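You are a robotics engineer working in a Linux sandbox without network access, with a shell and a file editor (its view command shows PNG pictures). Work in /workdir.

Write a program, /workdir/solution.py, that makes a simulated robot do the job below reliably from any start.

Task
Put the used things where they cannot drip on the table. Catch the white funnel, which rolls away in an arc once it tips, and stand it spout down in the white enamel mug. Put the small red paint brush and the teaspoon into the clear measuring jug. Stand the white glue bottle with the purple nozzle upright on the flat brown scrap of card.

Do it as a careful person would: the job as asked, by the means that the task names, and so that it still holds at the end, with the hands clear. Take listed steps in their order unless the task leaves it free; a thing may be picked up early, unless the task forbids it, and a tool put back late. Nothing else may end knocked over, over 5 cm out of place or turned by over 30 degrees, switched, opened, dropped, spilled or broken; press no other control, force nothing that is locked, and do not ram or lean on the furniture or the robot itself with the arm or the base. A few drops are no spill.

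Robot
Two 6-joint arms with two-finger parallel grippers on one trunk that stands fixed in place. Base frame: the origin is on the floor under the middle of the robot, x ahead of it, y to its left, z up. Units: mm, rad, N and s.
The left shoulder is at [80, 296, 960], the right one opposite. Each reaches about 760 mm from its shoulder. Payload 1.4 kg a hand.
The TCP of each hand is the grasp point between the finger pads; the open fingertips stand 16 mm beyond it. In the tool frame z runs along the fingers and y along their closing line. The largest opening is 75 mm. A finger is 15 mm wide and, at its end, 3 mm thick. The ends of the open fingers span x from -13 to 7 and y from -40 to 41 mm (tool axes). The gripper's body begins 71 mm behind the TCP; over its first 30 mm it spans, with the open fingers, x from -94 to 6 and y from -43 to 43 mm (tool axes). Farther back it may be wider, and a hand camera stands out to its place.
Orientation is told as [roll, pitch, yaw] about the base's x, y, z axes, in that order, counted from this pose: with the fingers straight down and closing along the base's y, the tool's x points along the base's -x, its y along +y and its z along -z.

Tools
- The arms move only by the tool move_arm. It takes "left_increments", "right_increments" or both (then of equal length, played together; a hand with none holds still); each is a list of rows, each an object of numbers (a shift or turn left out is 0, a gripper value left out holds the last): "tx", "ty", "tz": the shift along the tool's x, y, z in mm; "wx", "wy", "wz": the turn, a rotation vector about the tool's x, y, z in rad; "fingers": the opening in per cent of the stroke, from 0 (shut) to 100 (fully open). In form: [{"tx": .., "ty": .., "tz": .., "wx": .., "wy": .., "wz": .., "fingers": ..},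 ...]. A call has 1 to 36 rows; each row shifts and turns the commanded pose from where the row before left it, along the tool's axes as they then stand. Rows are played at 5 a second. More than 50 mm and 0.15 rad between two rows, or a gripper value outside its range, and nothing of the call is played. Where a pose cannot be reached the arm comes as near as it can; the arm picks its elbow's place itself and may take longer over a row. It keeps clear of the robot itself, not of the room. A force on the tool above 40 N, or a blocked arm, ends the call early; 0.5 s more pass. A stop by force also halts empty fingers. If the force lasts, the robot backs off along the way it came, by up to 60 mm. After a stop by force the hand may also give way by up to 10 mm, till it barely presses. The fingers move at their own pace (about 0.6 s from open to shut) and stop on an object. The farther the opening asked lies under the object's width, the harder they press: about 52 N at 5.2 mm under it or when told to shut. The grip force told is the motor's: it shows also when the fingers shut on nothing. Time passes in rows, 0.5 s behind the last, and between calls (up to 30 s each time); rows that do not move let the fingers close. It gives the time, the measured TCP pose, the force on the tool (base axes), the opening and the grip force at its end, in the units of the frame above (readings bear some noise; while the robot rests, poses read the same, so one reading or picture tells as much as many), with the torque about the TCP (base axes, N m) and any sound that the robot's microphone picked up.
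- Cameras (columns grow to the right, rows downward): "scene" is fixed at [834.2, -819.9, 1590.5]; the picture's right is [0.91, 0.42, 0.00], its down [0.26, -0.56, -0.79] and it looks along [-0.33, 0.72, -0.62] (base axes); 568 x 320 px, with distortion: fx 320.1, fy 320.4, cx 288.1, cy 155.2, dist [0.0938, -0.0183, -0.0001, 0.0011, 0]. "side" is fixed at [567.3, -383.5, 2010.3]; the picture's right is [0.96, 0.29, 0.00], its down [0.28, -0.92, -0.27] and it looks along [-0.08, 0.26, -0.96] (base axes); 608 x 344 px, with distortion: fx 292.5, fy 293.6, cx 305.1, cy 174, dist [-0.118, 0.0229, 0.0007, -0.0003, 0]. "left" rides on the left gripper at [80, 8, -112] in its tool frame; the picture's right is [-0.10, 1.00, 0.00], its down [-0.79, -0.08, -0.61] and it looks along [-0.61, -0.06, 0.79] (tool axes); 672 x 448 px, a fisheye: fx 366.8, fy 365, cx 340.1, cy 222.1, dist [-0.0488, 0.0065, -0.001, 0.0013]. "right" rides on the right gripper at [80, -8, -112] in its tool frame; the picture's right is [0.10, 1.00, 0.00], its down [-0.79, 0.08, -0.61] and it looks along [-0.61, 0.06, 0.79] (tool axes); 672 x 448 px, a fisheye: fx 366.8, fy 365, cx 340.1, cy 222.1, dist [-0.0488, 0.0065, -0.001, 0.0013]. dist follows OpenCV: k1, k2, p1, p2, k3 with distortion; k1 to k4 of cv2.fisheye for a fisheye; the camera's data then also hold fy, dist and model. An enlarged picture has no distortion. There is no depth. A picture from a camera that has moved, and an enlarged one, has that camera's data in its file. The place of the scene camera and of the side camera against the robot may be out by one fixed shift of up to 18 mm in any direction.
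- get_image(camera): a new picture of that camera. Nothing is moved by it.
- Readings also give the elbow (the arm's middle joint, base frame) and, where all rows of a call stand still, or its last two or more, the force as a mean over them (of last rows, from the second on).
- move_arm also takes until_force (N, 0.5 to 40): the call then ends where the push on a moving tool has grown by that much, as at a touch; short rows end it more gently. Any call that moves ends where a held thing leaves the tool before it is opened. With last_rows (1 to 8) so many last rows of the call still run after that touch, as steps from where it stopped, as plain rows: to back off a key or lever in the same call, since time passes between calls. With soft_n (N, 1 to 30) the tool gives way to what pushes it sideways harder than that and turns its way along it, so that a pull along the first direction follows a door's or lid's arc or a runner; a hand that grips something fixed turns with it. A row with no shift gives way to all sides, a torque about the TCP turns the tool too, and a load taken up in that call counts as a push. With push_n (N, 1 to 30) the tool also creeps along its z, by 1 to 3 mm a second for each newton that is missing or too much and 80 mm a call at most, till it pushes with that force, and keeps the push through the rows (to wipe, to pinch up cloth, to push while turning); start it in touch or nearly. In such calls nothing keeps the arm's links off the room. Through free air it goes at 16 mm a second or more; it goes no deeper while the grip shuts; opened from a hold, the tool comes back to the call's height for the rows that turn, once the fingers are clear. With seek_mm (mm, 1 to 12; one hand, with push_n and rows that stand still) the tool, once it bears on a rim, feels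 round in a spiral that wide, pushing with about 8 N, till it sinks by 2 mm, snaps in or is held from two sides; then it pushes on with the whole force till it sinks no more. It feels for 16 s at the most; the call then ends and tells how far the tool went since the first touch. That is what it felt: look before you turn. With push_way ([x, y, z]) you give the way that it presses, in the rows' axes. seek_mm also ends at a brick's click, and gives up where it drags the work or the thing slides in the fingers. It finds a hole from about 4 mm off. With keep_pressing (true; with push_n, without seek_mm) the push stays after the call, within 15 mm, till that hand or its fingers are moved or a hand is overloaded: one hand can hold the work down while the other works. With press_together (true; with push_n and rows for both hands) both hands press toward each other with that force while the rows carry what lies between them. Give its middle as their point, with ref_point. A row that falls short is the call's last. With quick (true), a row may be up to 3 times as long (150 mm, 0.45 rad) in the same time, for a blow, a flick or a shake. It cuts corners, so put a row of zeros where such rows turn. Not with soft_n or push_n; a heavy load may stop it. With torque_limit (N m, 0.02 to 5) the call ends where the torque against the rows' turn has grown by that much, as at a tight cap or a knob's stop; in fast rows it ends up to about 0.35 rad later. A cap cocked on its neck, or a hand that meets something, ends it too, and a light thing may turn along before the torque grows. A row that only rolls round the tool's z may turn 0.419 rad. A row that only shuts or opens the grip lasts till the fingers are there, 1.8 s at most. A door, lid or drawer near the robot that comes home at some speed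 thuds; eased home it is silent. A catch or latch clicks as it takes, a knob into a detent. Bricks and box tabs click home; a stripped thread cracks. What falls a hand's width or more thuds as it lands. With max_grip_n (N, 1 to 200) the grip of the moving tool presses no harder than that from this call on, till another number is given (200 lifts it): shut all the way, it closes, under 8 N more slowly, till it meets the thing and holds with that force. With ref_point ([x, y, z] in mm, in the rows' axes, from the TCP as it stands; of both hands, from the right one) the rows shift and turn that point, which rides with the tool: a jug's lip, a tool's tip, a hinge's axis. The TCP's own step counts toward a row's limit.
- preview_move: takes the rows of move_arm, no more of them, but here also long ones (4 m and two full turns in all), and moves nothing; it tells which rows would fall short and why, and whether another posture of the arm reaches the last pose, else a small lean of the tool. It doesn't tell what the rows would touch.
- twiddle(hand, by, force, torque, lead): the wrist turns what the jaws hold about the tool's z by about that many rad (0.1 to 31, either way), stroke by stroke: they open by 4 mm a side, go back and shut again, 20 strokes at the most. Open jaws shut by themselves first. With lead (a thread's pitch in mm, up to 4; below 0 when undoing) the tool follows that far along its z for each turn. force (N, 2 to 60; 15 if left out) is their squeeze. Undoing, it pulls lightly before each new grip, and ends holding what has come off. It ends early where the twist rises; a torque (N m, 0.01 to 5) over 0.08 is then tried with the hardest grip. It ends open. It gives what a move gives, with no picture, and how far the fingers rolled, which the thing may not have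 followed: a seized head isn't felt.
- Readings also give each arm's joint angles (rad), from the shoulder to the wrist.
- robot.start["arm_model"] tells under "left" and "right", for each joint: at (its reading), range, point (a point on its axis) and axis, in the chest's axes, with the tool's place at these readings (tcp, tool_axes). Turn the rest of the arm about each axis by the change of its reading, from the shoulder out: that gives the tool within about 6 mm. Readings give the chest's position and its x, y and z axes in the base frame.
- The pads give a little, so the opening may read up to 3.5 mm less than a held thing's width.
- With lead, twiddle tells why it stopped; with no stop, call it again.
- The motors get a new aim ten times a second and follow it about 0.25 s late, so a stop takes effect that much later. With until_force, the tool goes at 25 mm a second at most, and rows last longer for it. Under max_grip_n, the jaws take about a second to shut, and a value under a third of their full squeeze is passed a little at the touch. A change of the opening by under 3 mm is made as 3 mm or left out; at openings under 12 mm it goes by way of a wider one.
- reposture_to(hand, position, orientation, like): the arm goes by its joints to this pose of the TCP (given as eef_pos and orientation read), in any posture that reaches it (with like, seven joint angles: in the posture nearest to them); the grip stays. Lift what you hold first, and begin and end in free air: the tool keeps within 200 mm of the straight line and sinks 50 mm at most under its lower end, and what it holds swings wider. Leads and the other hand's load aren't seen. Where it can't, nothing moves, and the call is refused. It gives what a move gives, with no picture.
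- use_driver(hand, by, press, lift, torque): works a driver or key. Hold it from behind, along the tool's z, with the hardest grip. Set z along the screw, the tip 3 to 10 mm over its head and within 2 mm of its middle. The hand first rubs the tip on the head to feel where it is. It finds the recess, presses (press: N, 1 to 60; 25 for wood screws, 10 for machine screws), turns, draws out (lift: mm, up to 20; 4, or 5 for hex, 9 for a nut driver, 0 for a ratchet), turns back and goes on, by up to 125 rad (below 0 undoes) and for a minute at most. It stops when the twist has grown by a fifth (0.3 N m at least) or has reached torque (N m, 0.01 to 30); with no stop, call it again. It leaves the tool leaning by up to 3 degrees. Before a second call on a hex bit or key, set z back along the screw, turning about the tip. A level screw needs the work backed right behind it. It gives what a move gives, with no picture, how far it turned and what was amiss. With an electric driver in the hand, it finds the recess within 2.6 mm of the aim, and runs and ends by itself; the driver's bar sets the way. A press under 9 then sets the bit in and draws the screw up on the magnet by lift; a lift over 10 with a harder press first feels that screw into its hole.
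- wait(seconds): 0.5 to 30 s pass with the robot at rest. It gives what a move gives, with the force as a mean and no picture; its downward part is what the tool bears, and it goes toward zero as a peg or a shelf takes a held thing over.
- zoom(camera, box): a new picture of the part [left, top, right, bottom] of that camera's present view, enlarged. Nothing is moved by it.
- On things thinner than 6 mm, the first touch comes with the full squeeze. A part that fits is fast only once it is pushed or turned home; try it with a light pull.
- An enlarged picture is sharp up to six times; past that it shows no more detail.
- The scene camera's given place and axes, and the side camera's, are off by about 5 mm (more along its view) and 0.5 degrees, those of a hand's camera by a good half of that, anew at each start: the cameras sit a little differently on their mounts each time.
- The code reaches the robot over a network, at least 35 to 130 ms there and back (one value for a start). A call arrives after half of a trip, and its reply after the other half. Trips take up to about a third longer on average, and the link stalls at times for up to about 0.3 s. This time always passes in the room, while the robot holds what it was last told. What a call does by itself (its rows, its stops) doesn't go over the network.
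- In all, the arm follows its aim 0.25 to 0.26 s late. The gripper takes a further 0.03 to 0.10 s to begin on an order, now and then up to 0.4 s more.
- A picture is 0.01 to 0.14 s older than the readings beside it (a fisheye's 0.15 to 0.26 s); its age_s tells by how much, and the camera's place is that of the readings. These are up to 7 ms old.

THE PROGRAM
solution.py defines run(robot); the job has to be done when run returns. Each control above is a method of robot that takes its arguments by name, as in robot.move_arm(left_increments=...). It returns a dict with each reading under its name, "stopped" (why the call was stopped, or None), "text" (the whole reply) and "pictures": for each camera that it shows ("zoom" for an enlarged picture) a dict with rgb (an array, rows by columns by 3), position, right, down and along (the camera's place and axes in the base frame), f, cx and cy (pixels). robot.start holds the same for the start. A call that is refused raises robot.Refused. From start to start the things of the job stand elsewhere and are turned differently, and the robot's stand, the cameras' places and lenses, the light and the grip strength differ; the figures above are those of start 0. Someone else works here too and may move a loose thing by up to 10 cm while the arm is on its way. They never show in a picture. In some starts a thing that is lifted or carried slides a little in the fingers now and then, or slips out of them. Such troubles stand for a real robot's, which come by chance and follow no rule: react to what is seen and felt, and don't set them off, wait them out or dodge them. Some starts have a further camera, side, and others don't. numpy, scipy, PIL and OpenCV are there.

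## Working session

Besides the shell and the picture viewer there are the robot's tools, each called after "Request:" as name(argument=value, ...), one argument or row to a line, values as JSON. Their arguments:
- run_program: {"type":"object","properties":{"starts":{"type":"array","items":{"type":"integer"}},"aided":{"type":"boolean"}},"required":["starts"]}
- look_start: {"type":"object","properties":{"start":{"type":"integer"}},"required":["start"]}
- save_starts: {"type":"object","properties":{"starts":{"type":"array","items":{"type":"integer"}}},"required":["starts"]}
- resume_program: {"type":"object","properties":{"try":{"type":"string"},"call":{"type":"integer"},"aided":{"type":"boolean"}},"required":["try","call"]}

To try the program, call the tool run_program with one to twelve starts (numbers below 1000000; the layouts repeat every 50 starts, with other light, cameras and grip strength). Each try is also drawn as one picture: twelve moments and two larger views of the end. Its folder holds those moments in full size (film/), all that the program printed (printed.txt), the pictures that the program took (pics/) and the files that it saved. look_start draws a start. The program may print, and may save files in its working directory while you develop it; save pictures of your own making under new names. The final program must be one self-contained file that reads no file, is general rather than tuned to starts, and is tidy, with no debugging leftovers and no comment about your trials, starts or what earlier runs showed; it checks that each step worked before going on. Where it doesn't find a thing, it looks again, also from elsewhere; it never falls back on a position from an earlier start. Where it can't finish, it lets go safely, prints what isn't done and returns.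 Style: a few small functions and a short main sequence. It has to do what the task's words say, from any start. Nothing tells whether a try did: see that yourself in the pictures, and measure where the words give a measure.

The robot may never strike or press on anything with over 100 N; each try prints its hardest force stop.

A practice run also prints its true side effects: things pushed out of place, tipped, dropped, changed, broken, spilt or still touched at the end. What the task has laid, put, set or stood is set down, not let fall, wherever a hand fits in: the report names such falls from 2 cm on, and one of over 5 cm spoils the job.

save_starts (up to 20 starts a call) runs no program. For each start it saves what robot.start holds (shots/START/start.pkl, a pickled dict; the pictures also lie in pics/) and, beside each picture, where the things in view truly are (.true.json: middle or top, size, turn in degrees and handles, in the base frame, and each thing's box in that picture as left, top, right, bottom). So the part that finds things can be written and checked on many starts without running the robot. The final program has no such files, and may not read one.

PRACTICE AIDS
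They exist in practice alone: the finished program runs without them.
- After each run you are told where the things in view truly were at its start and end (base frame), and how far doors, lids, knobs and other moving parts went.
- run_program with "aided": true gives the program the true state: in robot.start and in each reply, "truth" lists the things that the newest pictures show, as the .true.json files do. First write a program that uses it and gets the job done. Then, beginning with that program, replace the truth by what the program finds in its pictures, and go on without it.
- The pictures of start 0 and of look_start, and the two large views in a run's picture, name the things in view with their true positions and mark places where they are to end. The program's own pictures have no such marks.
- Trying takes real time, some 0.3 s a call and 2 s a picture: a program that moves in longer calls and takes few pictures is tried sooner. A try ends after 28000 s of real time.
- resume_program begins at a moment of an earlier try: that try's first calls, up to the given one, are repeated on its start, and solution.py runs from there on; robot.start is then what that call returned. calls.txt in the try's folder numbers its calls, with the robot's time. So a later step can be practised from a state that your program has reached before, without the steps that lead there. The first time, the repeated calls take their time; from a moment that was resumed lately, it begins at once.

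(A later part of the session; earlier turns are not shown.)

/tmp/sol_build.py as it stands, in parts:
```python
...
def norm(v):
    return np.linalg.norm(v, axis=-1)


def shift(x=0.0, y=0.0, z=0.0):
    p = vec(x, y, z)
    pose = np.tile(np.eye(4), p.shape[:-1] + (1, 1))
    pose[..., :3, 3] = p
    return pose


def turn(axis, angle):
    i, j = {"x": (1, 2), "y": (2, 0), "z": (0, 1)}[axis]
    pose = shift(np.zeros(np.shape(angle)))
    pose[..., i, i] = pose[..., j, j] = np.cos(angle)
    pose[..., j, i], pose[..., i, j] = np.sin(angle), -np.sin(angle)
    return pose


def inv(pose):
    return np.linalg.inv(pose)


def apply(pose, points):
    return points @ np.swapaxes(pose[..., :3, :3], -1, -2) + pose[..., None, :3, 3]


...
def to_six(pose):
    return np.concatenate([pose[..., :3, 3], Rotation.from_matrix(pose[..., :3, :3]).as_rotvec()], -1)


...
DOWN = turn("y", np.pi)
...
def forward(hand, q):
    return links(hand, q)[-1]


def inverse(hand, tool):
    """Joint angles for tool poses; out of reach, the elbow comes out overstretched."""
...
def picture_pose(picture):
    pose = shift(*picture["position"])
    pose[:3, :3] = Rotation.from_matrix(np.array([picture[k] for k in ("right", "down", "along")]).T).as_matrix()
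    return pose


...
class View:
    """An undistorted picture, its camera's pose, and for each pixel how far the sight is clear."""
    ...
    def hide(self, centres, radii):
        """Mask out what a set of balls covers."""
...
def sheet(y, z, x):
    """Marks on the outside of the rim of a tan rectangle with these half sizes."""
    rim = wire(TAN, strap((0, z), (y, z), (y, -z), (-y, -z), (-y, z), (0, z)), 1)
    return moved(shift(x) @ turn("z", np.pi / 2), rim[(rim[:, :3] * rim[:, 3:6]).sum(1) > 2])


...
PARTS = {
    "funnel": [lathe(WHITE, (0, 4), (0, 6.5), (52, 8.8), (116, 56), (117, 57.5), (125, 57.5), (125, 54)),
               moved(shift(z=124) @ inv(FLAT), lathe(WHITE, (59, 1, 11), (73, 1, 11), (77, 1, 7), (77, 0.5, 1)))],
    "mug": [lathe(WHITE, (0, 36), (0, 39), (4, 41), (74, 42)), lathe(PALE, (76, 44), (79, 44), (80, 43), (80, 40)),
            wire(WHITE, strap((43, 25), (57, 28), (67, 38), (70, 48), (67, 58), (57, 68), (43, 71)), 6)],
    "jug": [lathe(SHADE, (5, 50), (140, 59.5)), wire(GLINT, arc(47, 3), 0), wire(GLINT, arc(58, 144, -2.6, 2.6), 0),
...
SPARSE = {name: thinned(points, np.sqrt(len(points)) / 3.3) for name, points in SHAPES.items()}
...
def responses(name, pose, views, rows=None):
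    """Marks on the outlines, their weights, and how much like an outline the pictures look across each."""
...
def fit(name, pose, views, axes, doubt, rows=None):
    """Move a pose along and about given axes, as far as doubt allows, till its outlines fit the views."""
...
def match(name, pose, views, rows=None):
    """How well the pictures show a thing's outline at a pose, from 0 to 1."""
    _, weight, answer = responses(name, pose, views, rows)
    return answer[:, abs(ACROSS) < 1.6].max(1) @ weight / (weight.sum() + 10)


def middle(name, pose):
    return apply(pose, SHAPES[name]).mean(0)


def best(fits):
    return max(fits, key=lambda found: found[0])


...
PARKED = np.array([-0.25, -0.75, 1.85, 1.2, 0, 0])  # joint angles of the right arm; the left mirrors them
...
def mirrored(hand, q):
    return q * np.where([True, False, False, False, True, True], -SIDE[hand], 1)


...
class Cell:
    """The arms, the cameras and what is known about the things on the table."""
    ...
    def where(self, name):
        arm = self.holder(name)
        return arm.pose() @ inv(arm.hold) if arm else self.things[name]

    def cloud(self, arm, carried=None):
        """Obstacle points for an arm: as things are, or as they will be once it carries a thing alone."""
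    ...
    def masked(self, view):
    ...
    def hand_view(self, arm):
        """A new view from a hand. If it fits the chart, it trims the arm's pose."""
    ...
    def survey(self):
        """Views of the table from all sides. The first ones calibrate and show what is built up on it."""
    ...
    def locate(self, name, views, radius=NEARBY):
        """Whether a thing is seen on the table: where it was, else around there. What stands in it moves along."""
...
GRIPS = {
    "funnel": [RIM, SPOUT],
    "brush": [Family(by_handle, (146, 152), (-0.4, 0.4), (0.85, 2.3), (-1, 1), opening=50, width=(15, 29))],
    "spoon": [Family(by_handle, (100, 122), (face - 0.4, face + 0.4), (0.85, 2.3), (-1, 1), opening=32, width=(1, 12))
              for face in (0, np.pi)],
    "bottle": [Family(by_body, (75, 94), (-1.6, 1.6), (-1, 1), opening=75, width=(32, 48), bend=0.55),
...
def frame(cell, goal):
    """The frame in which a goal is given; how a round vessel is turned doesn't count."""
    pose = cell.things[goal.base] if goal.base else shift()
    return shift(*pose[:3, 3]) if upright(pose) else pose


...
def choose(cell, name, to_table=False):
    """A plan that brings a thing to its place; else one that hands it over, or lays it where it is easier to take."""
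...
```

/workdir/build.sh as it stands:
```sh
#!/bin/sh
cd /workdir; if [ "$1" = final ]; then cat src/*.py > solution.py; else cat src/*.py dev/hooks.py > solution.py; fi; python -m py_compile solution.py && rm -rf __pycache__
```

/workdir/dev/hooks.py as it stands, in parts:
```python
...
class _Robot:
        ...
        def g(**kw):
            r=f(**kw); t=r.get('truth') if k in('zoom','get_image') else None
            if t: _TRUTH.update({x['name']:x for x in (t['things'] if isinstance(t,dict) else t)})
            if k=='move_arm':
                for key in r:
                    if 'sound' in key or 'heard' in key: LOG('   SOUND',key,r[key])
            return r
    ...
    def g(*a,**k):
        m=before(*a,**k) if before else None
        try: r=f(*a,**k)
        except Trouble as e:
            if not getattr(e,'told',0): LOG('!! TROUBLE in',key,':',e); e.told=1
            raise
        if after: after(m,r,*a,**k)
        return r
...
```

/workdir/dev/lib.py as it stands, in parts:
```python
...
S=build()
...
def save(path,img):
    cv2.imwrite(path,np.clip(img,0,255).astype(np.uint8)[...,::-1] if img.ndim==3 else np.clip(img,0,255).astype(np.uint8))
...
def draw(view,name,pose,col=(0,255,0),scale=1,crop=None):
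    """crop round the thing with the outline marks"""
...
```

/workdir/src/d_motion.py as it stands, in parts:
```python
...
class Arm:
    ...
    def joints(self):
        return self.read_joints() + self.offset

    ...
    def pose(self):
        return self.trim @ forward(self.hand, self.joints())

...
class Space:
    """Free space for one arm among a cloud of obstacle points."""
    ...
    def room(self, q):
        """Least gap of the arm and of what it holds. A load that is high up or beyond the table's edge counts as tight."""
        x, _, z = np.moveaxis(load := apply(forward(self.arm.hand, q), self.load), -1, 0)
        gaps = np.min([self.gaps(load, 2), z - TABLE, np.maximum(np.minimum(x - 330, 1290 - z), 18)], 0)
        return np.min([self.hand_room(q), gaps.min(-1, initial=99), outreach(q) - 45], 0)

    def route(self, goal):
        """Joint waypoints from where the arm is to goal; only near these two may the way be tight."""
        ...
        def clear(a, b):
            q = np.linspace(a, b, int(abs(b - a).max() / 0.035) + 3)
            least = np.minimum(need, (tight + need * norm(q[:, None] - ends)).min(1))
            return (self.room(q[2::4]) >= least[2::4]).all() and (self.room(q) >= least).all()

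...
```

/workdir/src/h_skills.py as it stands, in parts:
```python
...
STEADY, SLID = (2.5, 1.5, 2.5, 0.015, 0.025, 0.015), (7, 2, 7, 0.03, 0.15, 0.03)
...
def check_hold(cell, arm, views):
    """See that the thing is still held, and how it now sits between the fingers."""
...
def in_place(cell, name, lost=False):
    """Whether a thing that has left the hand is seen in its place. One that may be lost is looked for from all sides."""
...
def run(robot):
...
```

```bash
cd /workdir && cat > dev/film.py <<'EOF'
import sys,glob,os,re,cv2,numpy as np
d,a,b=sys.argv[1],float(sys.argv[2]),float(sys.argv[3]); kinds=sys.argv[4].split(',') if len(sys.argv)>4 else None
W=int(sys.argv[5]) if len(sys.argv)>5 else 420
calls=[l.split() for l in open(d+'/calls.txt')]; calls=[c for c in calls if c[3] in('get_image','zoom')]
ps=sorted(glob.glob(d+'/pics/*.png'),key=lambda p:int(os.path.basename(p).split('_')[0]))
ps=[p for p in ps if not os.path.basename(p).startswith('000')]
print(len(calls),len(ps))
T=[]
for c,p in zip(calls,ps):
    if a<=float(c[1])<=b and (not kinds or any(k in p.split('/')[-1] for k in kinds)):
        im=cv2.imread(p); im=cv2.resize(im,(W,W*2//3),interpolation=cv2.INTER_AREA)
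        cv2.putText(im,'%s c%s %ss'%(os.path.basename(p),c[0],c[1]),(3,14),0,0.45,(0,255,255),1); T.append(im)
n=1700//W
while len(T)%n: T.append(T[0]*0)
cv2.imwrite('/workdir/dev/my.png',np.vstack([np.hstack(T[i:i+n]) for i in range(0,len(T),n)]))
EOF
python3 dev/film.py runs/047_start6124 333 365 right,zoom
```

```text
620 620
```

View /workdir/dev/my.png

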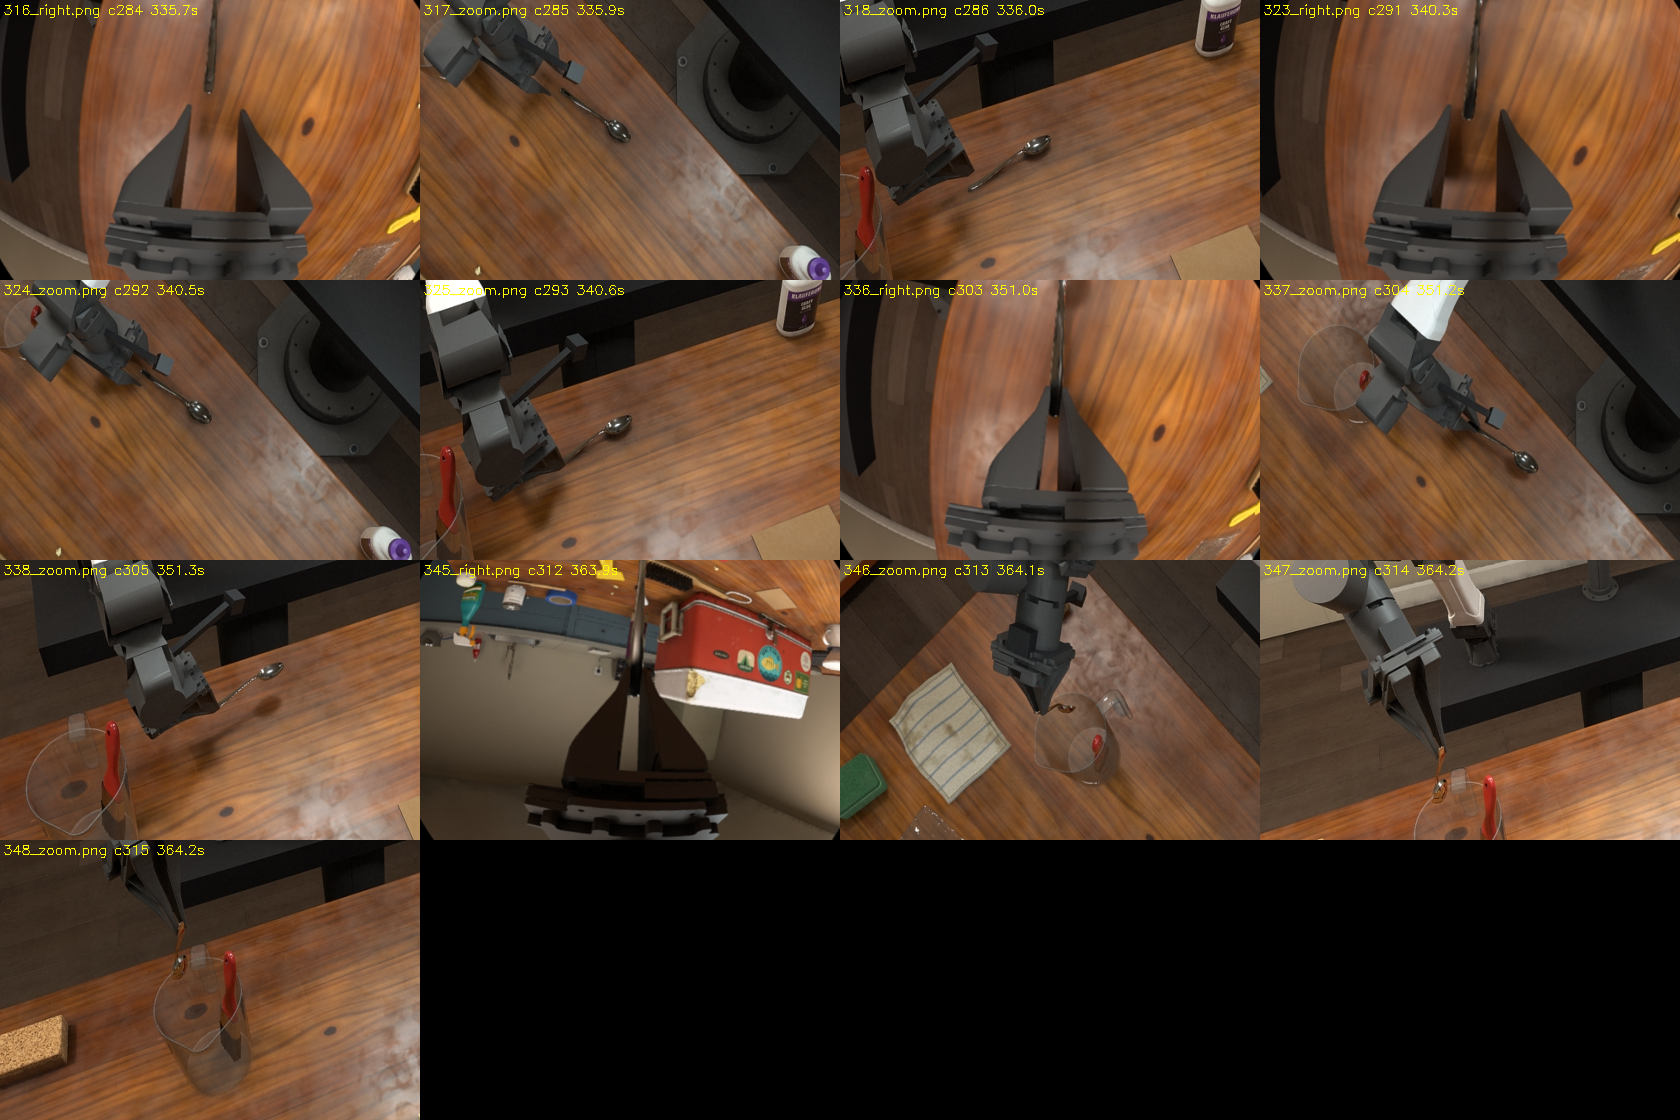

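```bash
cd /workdir && python3 dev/film.py runs/047_start6124 366 380 right,zoom
```

```text
620 620
```

View /workdir/dev/my.png

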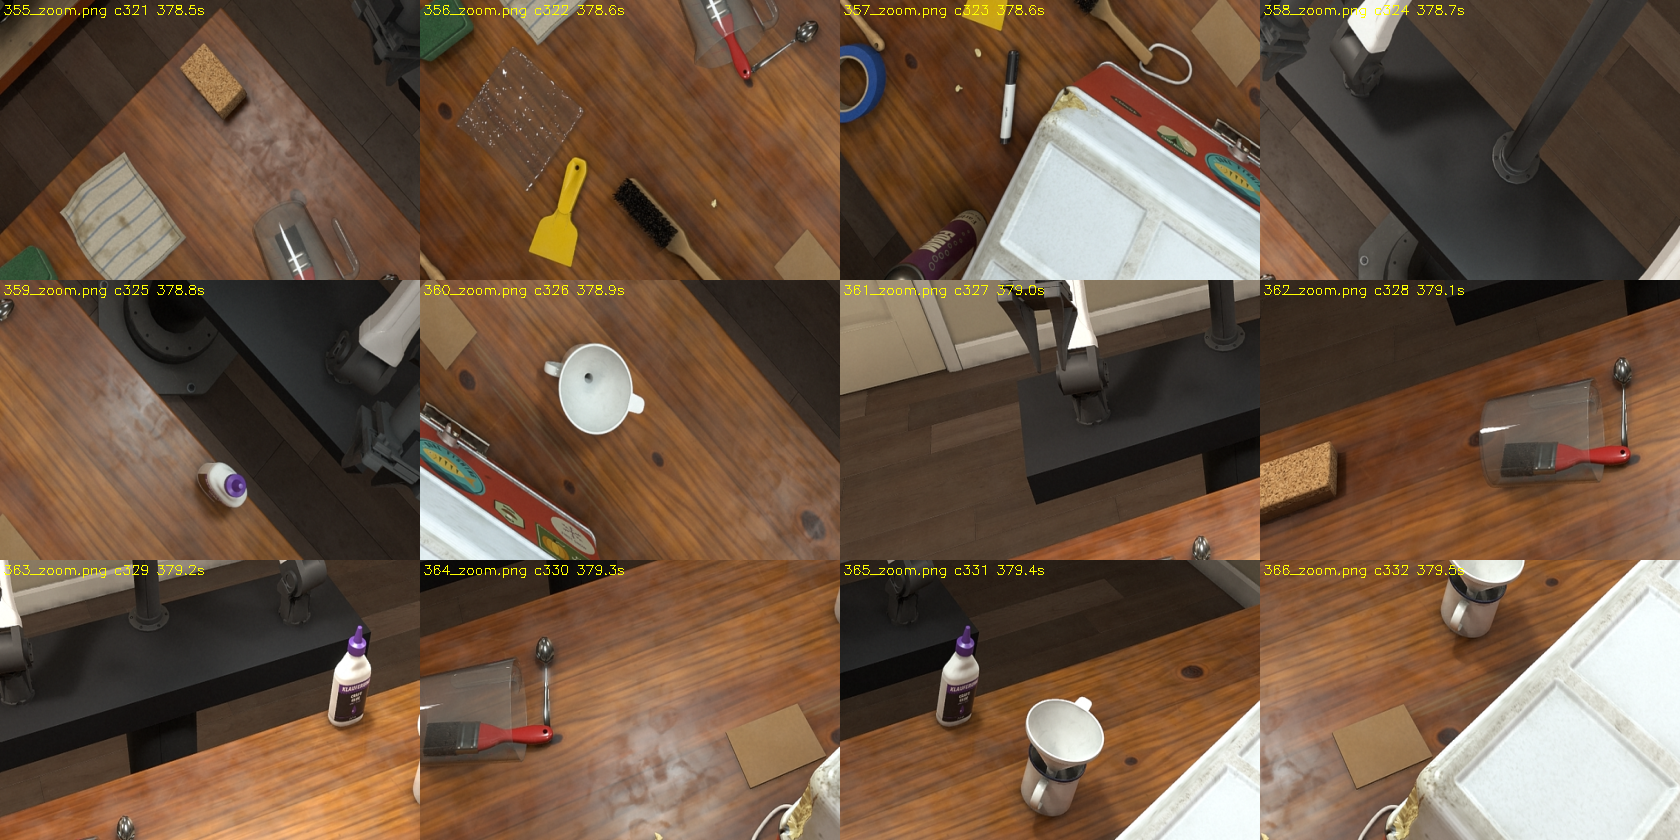

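Request:
save_starts(
  starts=[6124],
)

```text
shots/6124: start.pkl, pics/000_scene.true.json, pics/000_right.true.json, pics/000_left.true.json, pics/000_side.true.json
```

```bash
cd /workdir && cat dev/lib.py; cat dev/looks.py; ls runs/047_start6124/pics | sort -n | head -60 | tr '\n' ' '; cat runs/047_start6124/pics/345_right.json
```

```text
import pickle, json, glob, time, sys, types, os
def build(extra=()):
    src=''.join(open(f).read() for f in sorted(glob.glob('/workdir/src/*.py')))
    m=types.ModuleType('sol'); m.__file__='/tmp/sol_build.py'; open('/tmp/sol_build.py','w').write(src)
    exec(compile(src,'/tmp/sol_build.py','exec'),m.__dict__); sys.modules['sol']=m
    return m
S=build()
globals().update({k:v for k,v in S.__dict__.items() if not k.startswith('__')})
STARTS=[0,2,4,9,11,12,24,25,30,33,38,44]
def mk(d):
    v=object.__new__(S.View); v.__dict__.update(d); v.cues={}
    if 'open' in d: v.clear=v.__dict__.pop('open')*np.float32(3000)
    return v
def load(s,drop_side=False,run=None):
    p=sorted(glob.glob(f'/workdir/runs/{run or "*"}_start{s}/log.pkl'))[-1]
    L=pickle.load(open(p,'rb'))
    r=types.SimpleNamespace(start=L['start'])
    if drop_side: r.start['pictures'].pop('side',None)
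    cell=S.Cell(r)
    f=[mk(d) for d in L['fixed'] if d['camera'] in cell.fixed]; v=[mk(d) for d in L['views']]
    return cell,f,v
def truth(s):
    out={}
    for p in glob.glob(f'/workdir/shots/{s%50}/pics/*.true.json'):
        for t in json.load(open(p))['things']: out[t['name']]=t
    return out
OFF={'funnel':10,'enamel mug':16,'measuring jug':14.5}
NAMES={'funnel':'funnel','mug':'enamel mug','jug':'measuring jug','bottle':'glue bottle','brush':'paint brush','spoon':'teaspoon','card':'scrap card'}
def true_pose(s,name):
    t=truth(s)[NAMES[name]]; y=np.radians(t['yaw']); o=OFF.get(t['name'],0)
    return S.on_table(t['centre'][0]-o*np.cos(y),t['centre'][1]-o*np.sin(y),y)
def save(path,img):
    cv2.imwrite(path,np.clip(img,0,255).astype(np.uint8)[...,::-1] if img.ndim==3 else np.clip(img,0,255).astype(np.uint8))
def sheet(imgs,cols,w=None):
    if w: imgs=[cv2.resize(i,(w,int(i.shape[0]*w/i.shape[1])),interpolation=cv2.INTER_AREA) for i in imgs]
    imgs=[np.dstack([i]*3) if i.ndim==2 else i for i in imgs]
    H=max(i.shape[0] for i in imgs); W=max(i.shape[1] for i in imgs); rows=(len(imgs)+cols-1)//cols
    out=np.zeros((rows*H,cols*W,3),np.uint8)
    for k,i in enumerate(imgs): out[k//cols*H:k//cols*H+i.shape[0],k%cols*W:k%cols*W+i.shape[1]]=np.clip(i,0,255)
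    return out
np.set_printoptions(precision=2,suppress=True,linewidth=200)
def cached(s): return [mk(d) for d in pickle.load(open(f'/tmp/cache/{s}.pkl','rb'))]

def draw(view,name,pose,col=(0,255,0),scale=1,crop=None):
    """crop round the thing with the outline marks"""
    p,d=view.project(apply(pose,SHAPES[name])); lo,hi=p.min(0),p.max(0); c=(lo+hi)/2; r=max((hi-lo).max()*0.62,20)
    k=(crop or 300)/(2*r); M=np.array([[k,0,-k*(c[0]-r)],[0,k,-k*(c[1]-r)]])
    im=cv2.warpAffine((view.rgb*(0.6+0.4*(view.clear>2900)[...,None])).astype(np.uint8),M,(crop or 300,)*2,flags=cv2.INTER_CUBIC)
    own=outline(name,pose,view,MARKS[name])
    for q in view.project(own[:,:3])[0]: cv2.circle(im,tuple(map(int,np.round(M@[*q,1]))),1,col,-1)
    return im,len(own)
from lib import *
def read(run,n):
    d=pickle.load(open('/workdir/runs/%s/look%03d.pkl'%(run,n),'rb')); V=[]
    for x in d['views']:
        x=dict(x); x['rgb']=cv2.imdecode(x.pop('jpg'),1); x['clear']=cv2.imdecode(x.pop('png'),-1).astype(np.float32); V.append(mk(x))
    d['views']=V
    if d['built'] is not None: d['built']=np.unpackbits(d['built'])[:PLAN_SIZE[0]*PLAN_SIZE[1]].reshape(PLAN_SIZE[::-1])>0
    return d
if __name__=='__main__':
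    out=[]
    for n in map(int,sys.argv[2].split(',')):
        d=read(sys.argv[1],n); cams=sys.argv[3].split(',') if len(sys.argv)>3 else None
        for v in d['views']:
            if cams and v.camera not in cams: continue
            im=np.ascontiguousarray(v.rgb)
            if len(sys.argv)>4:
                for name in sys.argv[4].split(','):
                    a=[a for a in d['arms'].values() if a['thing']==name]; P=a[0]['pose']@inv(a[0]['hold']) if a else d['things'][name]
                    for q in v.project(outline(name,P,v,MARKS[name])[:,:3])[0]: cv2.circle(im,tuple(map(int,np.round(q))),1,(0,255,0),-1)
            im=cv2.resize(im,(600,345),interpolation=cv2.INTER_AREA); cv2.putText(im,'%d %s'%(n,v.camera),(5,18),0,0.6,(255,255,0),2); out.append(im)
    save('/tmp/a.png',sheet(out[:12],3))
000_left.json 000_left.png 000_right.json 000_right.png 000_scene.json 000_scene.png 000_side.json 000_side.png 009_zoom.json 009_zoom.png 010_zoom.json 010_zoom.png 011_zoom.json 011_zoom.png 012_zoom.json 012_zoom.png 013_zoom.json 013_zoom.png 014_zoom.json 014_zoom.png 015_zoom.json 015_zoom.png 016_zoom.json 016_zoom.png 017_zoom.json 017_zoom.png 018_zoom.json 018_zoom.png 019_zoom.json 019_zoom.png 020_zoom.json 020_zoom.png 024_left.json 024_left.png 028_left.json 028_left.png 032_left.json 032_left.png 036_left.json 036_left.png 039_left.json 039_left.png 045_right.json 045_right.png 049_right.json 049_right.png 053_right.json 053_right.png 057_right.json 057_right.png 060_right.json 060_right.png 067_left.json 067_left.png 070_right.json 070_right.png 071_zoom.json 071_zoom.png 072_zoom.json 072_zoom.png {"position": [413.6, -432.1, 1168.3], "right": [-0.4381, 0.892, -0.1112], "down": [-0.1671, 0.0407, 0.9851], "along": [0.8833, 0.4501, 0.1312], "f": 366.8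, "cx": 340.1, "cy": 222.1, "fy": 365.0, "dist": [-0.0488, 0.0065, -0.001, 0.0013], "model": "fisheye", "age_s": 0.159}
```

```bash
cd /workdir && cat > dev/replay.py <<'EOF'
"""Rebuild looks of a final-build try from its pictures."""
from lib import *
class Replay:
    Refused=RuntimeError
    def __init__(s,run):
        d='/workdir/runs/'+run; s.start=pickle.load(open('/workdir/shots/%s/start.pkl'%run.split('start')[1],'rb'))
        calls=[l.split() for l in open(d+'/calls.txt')]; calls=[c for c in calls if c[3] in('get_image','zoom')]
        ps=sorted(glob.glob(d+'/pics/*.png'),key=lambda p:int(os.path.basename(p).split('_')[0]))
        s.ps=dict(zip([int(c[0]) for c in calls],[p for p in ps if not os.path.basename(p).startswith('000')]))
        s.cell=S.Cell(s)
    def pic(s,n):
        p=s.ps[n]; j=json.load(open(p[:-3]+'json')); j['rgb']=np.ascontiguousarray(cv2.imread(p)[...,::-1]); return p.split('_')[-1][:-4],j
    def place(s,hand,j,width):
        a=s.cell.arms[hand]; P=picture_pose(j)@inv(a.given_mount)
        a.reply={hand+'_eef_pos':P[:3,3],hand+'_orientation':Rotation.from_matrix((P@DOWN)[:3,:3]).as_euler('xyz'),hand+'_grip_width':width}
    def parked(s):
        for h,a in s.cell.arms.items():
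            P=forward(h,mirrored(h,PARKED)); a.reply={h+'_eef_pos':P[:3,3],h+'_orientation':Rotation.from_matrix((P@DOWN)[:3,:3]).as_euler('xyz'),h+'_grip_width':75}
    def wait(s,**k): return s._a.reply
    def get_image(s,camera): return {'pictures':{camera:s._j}}
    def views(s,a,b,widths={},survey=False):
        P=[s.pic(n) for n in range(a,b+1) if n in s.ps]; V=[]; c=s.cell
        if not survey:
            for k,j in P:
                if k!='zoom': s.place(k,j,widths.get(k,75))
        for k,j in P:
            if survey: s.parked()
            if k=='zoom':
                name=min(c.fixed,key=lambda n:norm(c.fixed[n][:3,3]-j['position'])); V.append(c.masked(S.View(j,name,c.fixed[name])))
            else:
                s.place(k,j,widths.get(k,75)); s._a,s._j=c.arms[k],j; V.append(c.hand_view(s._a))
        return V
    def first(s):
        ns=[n for n in s.ps if 'zoom' not in s.ps[n]][:10]; V=s.views(0,ns[-1],survey=True); c=s.cell
        f=[v for v in V if v.camera in c.fixed]; h=[v for v in V if v.camera not in c.fixed]
        c.fixed_views=lambda p:f; c.tour=lambda:h; s.parked(); return c.survey()
EOF
cat > dev/t_6124.py <<'EOF'
from replay import *
r=Replay('047_start6124'); c=r.cell; V=r.first()
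for n in PARTS:
    if n!='block': print(n,c.locate(n,V),middle(n,c.things[n]))
V=r.views(264,278); 
c.things.pop('brush'); c.things.pop('funnel')
for n in ('jug','spoon'): print(n,c.locate(n,V),middle(n,c.things[n]),c.things[n][:3,3])
print('in place',)
c.look=lambda *a:V
print(S.in_place(c,'brush'),c.things['brush'][:3,3],c.things['brush'][:3,2]); c.done|={'brush'}
a=c.arms['right']
V=r.views(288,293,{'right':32}); print(c.locate('spoon',V),c.things['spoon'][:3,3],a.pose()[:3,3])
hold=inv(c.things['spoon'])@a.pose()@shift(z=22)
a.thing,a.hold,a.grip='spoon',hold,GRIPS['spoon'][0]
F=[]; f0=S.fit
def fit_(*x,**k):
    F.append(f0(*x,**k)); return F[-1]
S.fit=fit_
for lo,hi in((300,305),(309,315)):
    V=r.views(lo,hi,{'right':7}); F.clear(); old=a.hold; print([v.charted for v in V],to_six(a.trim))
    S.check_hold(c,a,V); print([round(f.match,2) for f in F],to_six(inv(a.hold)@old),to_six(a.trim),c.where('spoon')[:3,3],c.where('spoon')[:3,2])
load=apply(c.where('spoon'),SPARSE['spoon'])
for v in V: v.hide(load,np.full(len(load),8.0))
F.clear(); print(c.locate('jug',V),c.things['jug'][:3,3],[round(f.match,2) for f in F])
pickle.dump((c.things,c.fixtures,{h:(x.reply,x.offset,x.trim,x.hold) for h,x in c.arms.items()}),open('/tmp/s6124.pkl','wb'))
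EOF
cd dev && OMP_NUM_THREADS=1 python3 t_6124.py
```

```text
funnel True [532.    40.83 917.17]
mug True [553.24 309.75 921.05]
jug True [ 517.07 -379.96  958.44]
bottle True [352.36 253.86 955.03]
brush True [ 421.13 -258.66  886.51]
spoon True [387.58 -72.43 887.03]
card True [674.57  81.71 882.  ]
jug True [ 516.7  -381.54  958.44] [ 530.   -383.86  880.  ]
spoon True [ 426.36 -125.62  887.03] [416.3  -72.04 887.  ]
in place
True [ 522.92 -365.89  884.1 ] [-0.07  0.21  0.98]
True [415.56 -71.39 887.  ] [ 443.91 -199.37  921.12]
[True, True, True, True] [ 5.41 -0.76  0.66  0.   -0.    0.  ]
[np.float64(0.67), np.float64(0.68)] [ 1.96  2.4   1.93 -0.01  0.   -0.02] [ 5.41 -0.76  0.66  0.   -0.    0.  ] [401.97 -67.21 933.62] [ 0.21 -0.98 -0.  ]
[True, True, True, True, True] [ 0.08  2.65  1.89  0.    0.   -0.  ]
[np.float64(0.31), np.float64(0.35), np.float64(0.32), np.float64(0.3), np.float64(0.3), np.float64(0.24), np.float64(0.32), np.float64(0.26)] [ 1.65  0.35 -3.24  0.    0.05 -0.02] [ 0.08  2.65  1.89  0.    0.   -0.  ] [ 495.04 -404.07 1048.35] [0.32 0.24 0.92]
True [ 529.7  -383.73  880.  ] [np.float64(0.6), np.float64(0.59)]
```

```bash
cd /workdir && cp solution.py /tmp/solution_047.py && cat > solution.py <<'EOF'
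def run(robot):
    s=robot.start
    print({k:v for k,v in s.items() if k.startswith('right') or k in('t','stopped')})
    robot.get_image(camera='scene'); robot.get_image(camera='side'); robot.get_image(camera='right')
EOF
```

```text
(no output)
```

Request:
resume_program(
  try="047_start6124",
  call=316,
  aided=true,
)

```text
start 6124: the program ran to its end; ended at 371 s after 3 calls; force stops 0; side effects: jug tipped; jug was pushed out of place; picture: runs/049_start6124/film.png
truly, at the start (base frame, mm): funnel middle [534.0, 40.0, 942.0], turned -115.0 degrees; enamel mug middle [559.0, 310.0, 920.0], turned -58.0 degrees; paint brush middle [427.0, -250.0, 887.0], turned -3.0 degrees; measuring jug middle [527.0, -372.0, 952.0], turned 175.0 degrees; teaspoon middle [399.0, -81.0, 887.0], turned 103.0 degrees; glue bottle middle [358.0, 257.0, 967.0], turned 91.0 degrees; scrap card middle [679.0, 90.0, 881.0], turned -90.0 degrees; sanding block middle [430.0, -650.0, 895.0], turned -90.0 degrees
truly, at the end (base frame, mm): funnel middle [544.0, 332.0, 946.0], turned 117.0 degrees; enamel mug middle [559.0, 310.0, 920.0], turned -58.0 degrees; paint brush middle [530.0, -290.0, 892.0], turned -107.0 degrees; measuring jug middle [507.0, -307.0, 928.0], turned 162.0 degrees; teaspoon middle [477.0, -191.0, 887.0], turned 167.0 degrees; glue bottle middle [358.0, 257.0, 967.0], turned 91.0 degrees; scrap card middle [679.0, 90.0, 881.0], turned -90.0 degrees; crumb of old foam middle [725.0, -110.0, 883.0], turned 30.0 degrees; bench brush middle [808.0, -115.0, 903.0], turned -86.0 degrees; hanging loop middle [784.0, 37.0, 883.0]; plastic spreader middle [914.0, -288.0, 884.0], turned 28.0 degrees
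truly, parts that move: cooler latch turns from 0 (shut) to 90 (open) degrees: -0 at the start, -0 to -0 on the way, -0 at the end; tool case clasp turns from 0 (shut) to 75 (open) degrees: 0 at the start, 0 to 0 on the way, 0 at the end; plain end carrying handle turns from 0 (shut) to 168 (open) degrees: -0 at the start, -0 to -0 on the way, -0 at the end; tool case lid turns from 0 (shut) to 105 (open) degrees: -0 at the start, -0 to -0 on the way, -0 at the end; cooler lid turns from 0 (shut) to 100 (open) degrees: -0 at the start, -0 to -0 on the way, -0 at the end
{'stopped': 'stopped in row 20 (right hand): the held thing left the tool; the commanded pose is now the measured one', 't': 370.5, 'right_eef_pos': [494.0, -186.7, 960.9], 'right_orientation': [0.107, -0.581, -1.197], 'right_force': [0.2, 0.6, 0.4], 'right_ft_torque': [0.01, 0.01, 0.01], 'right_grip_width': 0.0, 'right_grasp_force': 38.9, 'right_joint angles': [0.377, 0.592, 0.0, 1.15, 1.274, 2.149, 1.504], 'right_elbow': [215.1, -238.9, 1179.2], "right joints allow a turn about the tool's z of": [0.524, -3.665]}
```

```bash
cd /workdir && ./build.sh final && cmp solution.py /tmp/solution_047.py && cat > dev/t_6124b.py <<'EOF'
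from replay import *
r=Replay('047_start6124'); c=r.cell
c.things,c.fixtures,A=pickle.load(open('/tmp/s6124.pkl','rb'))
for h,x in c.arms.items(): x.reply,x.offset,x.trim,x.hold=A[h]
a=c.arms['right']; a.thing='spoon'; a.grip=GRIPS['spoon'][0]; c.done={'brush'}
print('pose',a.pose()[:3,3],a.pose()[:3,2],'q',a.joints())
sp=Space(a,c.cloud(a)); q0=a.joints(); print('room',sp.room(q0[None]))
P=shift(494.0,-186.7,960.9); P[:3,:3]=Rotation.from_euler('xyz',[0.107,-0.581,-1.197]).as_matrix(); q1=inverse('right',P@DOWN)+a.offset
print('q1',q1); q=np.linspace(q0,q1,21); print(sp.room(q)); print(forward('right',q)[::2,:3,3].T)
print('thing at stop',(forward('right',q1)@inv(a.hold))[:3,3],(forward('right',q1)@inv(a.hold))[:3,2])
for k in range(8):
    j=S.choose(c,'spoon'); T=frame(c,j.goal)@j.above@j.hold
    print(j.goal.base,round(j.merit,1),T[:3,3],end=' ')
    try: print(len(sp.route(inverse('right',T))))
    except Trouble as e: print(e)
for k in range(6):
    j=S.choose(c,'spoon',True); T=frame(c,j.goal)@j.above@j.hold; g=inverse('right',T)
    print(j.goal.base,round(j.merit,1),T[:3,3],g,sp.room(g[None]),end=' ')
    try: print(len(sp.route(g)))
    except Trouble as e: print(e)
EOF
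cd dev && OMP_NUM_THREADS=1 python3 t_6124b.py
```

```text
pose [ 527.15 -378.52 1171.13] [ 0.77  0.31 -0.55] q [-0.31  0.35  0.87  1.06  0.56 -0.51]
room [27.29]
q1 [ 0.37  0.59  1.16  1.34 -0.62  1.43]
[ 27.29  13.33   0.05   0.63   9.    11.11  17.02  21.08  24.75  28.44  30.    30.    30.    30.    30.    30.    23.53  12.75   2.03  -8.54 -18.63]
[[ 526.44  526.51  524.4   520.62  515.61  509.74  503.33  496.71  490.22  484.21  479.02]
 [-377.6  -355.94 -333.89 -312.09 -291.13 -271.5  -253.56 -237.55 -223.52 -211.27 -200.37]
 [1170.68 1141.08 1113.69 1088.33 1064.78 1042.88 1022.58 1003.97  987.29  972.88  961.1 ]]
thing at stop [ 436.65 -131.23  860.19] [ 0.36 -0.59  0.72]
jug 30.3 [ 550.11 -386.72 1175.06] 1
jug 31.0 [ 524.33 -370.07 1168.69] 1
jug 30.4 [ 530.   -372.7  1172.75] 1
jug 31.1 [ 523.86 -371.05 1168.87] 1
jug 30.1 [ 549.96 -386.25 1175.91] 1
jug 30.8 [ 518.86 -366.83 1169.45] 1
jug 30.2 [ 535.73 -381.33 1173.54] 1
jug 31.1 [ 523.43 -368.8  1170.65] 1
None 28.0 [419.08 -68.69 948.71] [ 0.75  0.67  1.09  1.4  -0.19 -1.36] [30.] 2
None 28.0 [394.46 -35.05 948.71] [ 0.84  0.67  1.1   1.4  -0.19 -1.36] [30.] 2
None 28.0 [407.83 -52.17 948.71] [ 0.79  0.67  1.09  1.4  -0.19 -1.36] [30.] 2
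None 28.0 [411.54 -57.48 948.71] [ 0.78  0.67  1.09  1.4  -0.19 -1.36] [30.] 2
None 28.0 [434.65 -96.44 948.71] [ 0.67  0.67  1.1   1.4  -0.19 -1.35] [30.] 2
None 28.0 [405.12 -49.9  948.71] [ 0.8   0.67  1.1   1.4  -0.19 -1.35] [30.] 2
```

```bash
cd /workdir && cat > dev/t_6124c.py <<'EOF'
from replay import *
r=Replay('047_start6124'); c=r.cell; V=r.first()
c.things,c.fixtures,A=pickle.load(open('/tmp/s6124.pkl','rb')); c.done={'brush'}
a=c.arms['right']
V=r.views(288,293,{'right':32}); c.locate('spoon',V)
hold=inv(c.things['spoon'])@a.pose()@shift(z=22)
a.thing,a.hold,a.grip='spoon',hold,GRIPS['spoon'][0]
F=[]; f0=S.fit
def fit_(*x,**k):
    F.append(f0(*x,**k)); return F[-1]
S.fit=fit_
jug=c.things['jug']; brush=c.things['brush']
for k in range(24):
    a.hold=hold; c.things['jug']=jug; c.things['brush']=brush
    S.check_hold(c,a,r.views(300,305,{'right':7})); old=a.hold
    V=r.views(309,315,{'right':7}); F.clear(); t=time.time()
    S.check_hold(c,a,V); print([v.charted for v in V][:2],to_six(a.trim),np.array([f.match for f in F]),to_six(inv(a.hold)@old),end=' ')
    load=apply(c.where('spoon'),SPARSE['spoon'])
    for v in V: v.hide(load,np.full(len(load),8.0))
    F.clear(); c.locate('jug',V); print(c.things['jug'][:2,3],round(F[1].match,2),'%.1fs'%(time.time()-t),flush=True)
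EOF
cd dev && OMP_NUM_THREADS=1 python3 t_6124c.py
```

```text
[True, True] [ 1.82  1.48  0.68  0.   -0.   -0.  ] [0.31 0.28 0.31 0.25 0.32 0.25 0.27 0.3 ] [ 1.14  0.36 -3.32  0.    0.05 -0.01] [ 529.69 -383.82] 0.59 0.3s
[True, True] [ 1.81  2.51  0.76  0.   -0.   -0.  ] [0.31 0.29 0.3  0.26 0.33 0.24 0.36 0.31] [ 1.23  0.26 -3.26  0.    0.05 -0.01] [ 529.67 -383.74] 0.59 0.3s
[True, True] [ 1.43  2.81  0.95  0.   -0.   -0.  ] [0.32 0.29 0.33 0.29 0.33 0.25 0.23 0.3 ] [ 1.5   0.22 -3.65  0.    0.05 -0.01] [ 529.63 -383.81] 0.59 0.3s
[True, True] [ 0.49  2.52  1.85  0.    0.   -0.  ] [0.31 0.32 0.33 0.24 0.33 0.21 0.24 0.31] [ 1.62  0.33 -3.2   0.    0.05 -0.01] [ 529.61 -383.66] 0.6 0.3s
[True, True] [ 0.68  4.38  1.69  0.    0.   -0.  ] [0.3  0.34 0.32 0.25 0.32 0.25 0.31 0.22] [ 1.47  0.35 -3.53  0.    0.05 -0.02] [ 529.55 -383.73] 0.59 0.3s
[True, True] [ 1.12  4.15  1.25  0.   -0.   -0.  ] [0.3  0.33 0.32 0.26 0.33 0.25 0.54 0.29] [-1.68  3.78 -4.11 -0.02  0.93  0.02] [ 529.63 -383.89] 0.58 0.3s
[True, True] [ 0.22  3.03  2.04  0.    0.   -0.  ] [0.26 0.3  0.33 0.35 0.33 0.24 0.29 0.3 ] [-1.49  0.96  2.08  0.   -0.   -0.  ] [ 529.72 -383.76] 0.59 0.3s
[True, True] [ 1.76  2.83  0.72  0.   -0.   -0.  ] [0.29 0.34 0.32 0.29 0.33 0.26 0.23 0.32] [ 2.21  0.35 -3.57  0.    0.05 -0.02] [ 529.58 -383.8 ] 0.59 0.3s
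[True, True] [ 0.17  2.22  1.84  0.    0.   -0.  ] [0.32 0.32 0.33 0.25 0.33 0.25 0.28 0.28] [ 1.3   0.42 -3.89  0.01  0.05 -0.01] [ 529.62 -383.76] 0.59 0.3s
[True, True] [ 0.26  3.5   1.76  0.    0.   -0.  ] [0.32 0.33 0.34 0.29 0.31 0.24 0.24 0.31] [ 1.35  0.18 -4.    0.    0.05 -0.01] [ 529.7  -383.75] 0.59 0.3s
[True, True] [ 2.05  2.91  0.55  0.   -0.   -0.  ] [0.31 0.29 0.32 0.29 0.32 0.24 0.21 0.3 ] [ 1.72  0.28 -3.66  0.    0.05 -0.02] [ 529.52 -383.74] 0.59 0.3s
[True, True] [-0.06  3.52  2.21  0.    0.   -0.  ] [0.33 0.32 0.33 0.24 0.32 0.25 0.45 0.3 ] [ 1.48  0.38 -3.38  0.    0.05 -0.01] [ 529.52 -383.72] 0.59 0.3s
[True, True] [ 1.48  3.    0.93  0.   -0.   -0.  ] [0.31 0.33 0.34 0.24 0.32 0.22 0.22 0.3 ] [ 2.11  0.18 -3.65  0.    0.05 -0.02] [ 529.56 -383.69] 0.6 0.3s
[True, True] [ 1.81  1.8   0.74  0.   -0.   -0.  ] [0.3  0.28 0.33 0.25 0.34 0.24 0.25 0.29] [ 1.61  0.45 -2.77  0.    0.05 -0.01] [ 529.59 -383.78] 0.59 0.3s
[True, True] [ 2.07  2.51  0.44  0.   -0.   -0.  ] [0.25 0.33 0.33 0.24 0.31 0.26 0.29 0.3 ] [-0.72  0.89  2.9   0.    0.01 -0.  ] [ 529.69 -383.75] 0.59 0.3s
[True, True] [ 2.19  2.06  0.42  0.   -0.   -0.  ] [0.33 0.34 0.33 0.25 0.32 0.24 0.27 0.32] [ 1.31  0.37 -3.25  0.    0.05 -0.01] [ 529.69 -383.8 ] 0.59 0.3s
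[True, True] [ 0.65  3.65  1.56  0.    0.   -0.  ] [0.26 0.29 0.34 0.26 0.34 0.24 0.26 0.3 ] [-1.45  0.75  2.22 -0.    0.   -0.  ] [ 529.66 -383.71] 0.59 0.3s
[True, True] [ 1.96  2.42  0.67  0.   -0.   -0.  ] [0.32 0.34 0.33 0.23 0.33 0.25 0.3  0.29] [ 1.8   0.34 -2.76  0.    0.05 -0.02] [ 529.62 -383.77] 0.59 0.3s
[True, True] [ 0.31  2.33  1.73  0.    0.   -0.  ] [0.31 0.28 0.33 0.26 0.33 0.25 0.27 0.3 ] [ 1.21  0.3  -3.29  0.    0.05 -0.01] [ 529.63 -383.72] 0.59 0.3s
[True, True] [ 1.99  2.93  0.65  0.   -0.   -0.  ] [0.26 0.3  0.35 0.24 0.34 0.24 0.29 0.29] [-1.65  0.82  1.86 -0.   -0.   -0.  ] [ 529.59 -383.72] 0.59 0.3s
[True, True] [ 0.99  3.47  1.54  0.   -0.   -0.  ] [0.24 0.3  0.34 0.24 0.32 0.25 0.2  0.31] [ 0. -0. -0. -0. -0. -0.] [ 529.7  -383.78] 0.59 0.3s
[True, True] [ 0.11  3.39  2.07  0.    0.   -0.  ] [0.24 0.32 0.32 0.24 0.34 0.25 0.26 0.3 ] [ 0. -0.  0.  0.  0. -0.] [ 529.62 -383.71] 0.6 0.3s
[True, True] [ 0.85  2.76  1.39  0.    0.   -0.  ] [0.26 0.35 0.33 0.23 0.32 0.26 0.29 0.3 ] [-1.14  0.57  2.29 -0.    0.   -0.  ] [ 529.64 -383.77] 0.59 0.3s
[True, True] [ 0.1   4.09  2.03  0.    0.   -0.  ] [0.27 0.3  0.34 0.23 0.33 0.26 0.28 0.3 ] [-1.79  0.19  2.23 -0.    0.    0.  ] [ 529.76 -383.73] 0.59 0.3s
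```

```bash
cd /workdir && cat > dev/t_6124d.py <<'EOF'
from replay import *
r=Replay('047_start6124'); c=r.cell; V=r.first()
c.things,c.fixtures,A=pickle.load(open('/tmp/s6124.pkl','rb')); c.done={'brush'}
a=c.arms['right']; a.thing,a.hold,a.grip='spoon',A['right'][3],GRIPS['spoon'][0]
V=r.views(309,315,{'right':7}); tool=a.pose(); P0=tool@inv(a.hold)
f=best(fit('spoon',tool@turn('y',p)@inv(a.hold),V,tool,SLID) for p in np.linspace(.6,1,30)); print(f.match,to_six(inv(tool)@f.pose@a.hold))
out=[]
for P in (P0,f.pose):
    for v in V[1:]:
        o,w,ans=responses('spoon',P,[v]); print(v.camera,len(o),round(w.sum(),1),round(match('spoon',P,[v]),2))
        try: out.append(draw(v,'spoon',P,crop=400)[0])
        except Exception as e: out.append(np.zeros((400,400,3)))
save('/workdir/dev/my.png',sheet(out,4))
EOF
cd dev && OMP_NUM_THREADS=1 python3 t_6124d.py
```

```text
0.6339658223180186 [ 1.35  1.59 -6.33 -0.01  0.99  0.03]
right 32 64.0 0.35
side 30 22.3 0.1
scene 44 38.3 0.24
scene 40 35.8 0.25
right 45 84.0 0.67
side 9 6.6 0.05
scene 0 0.0 0.0
scene 0 0.0 0.0
```

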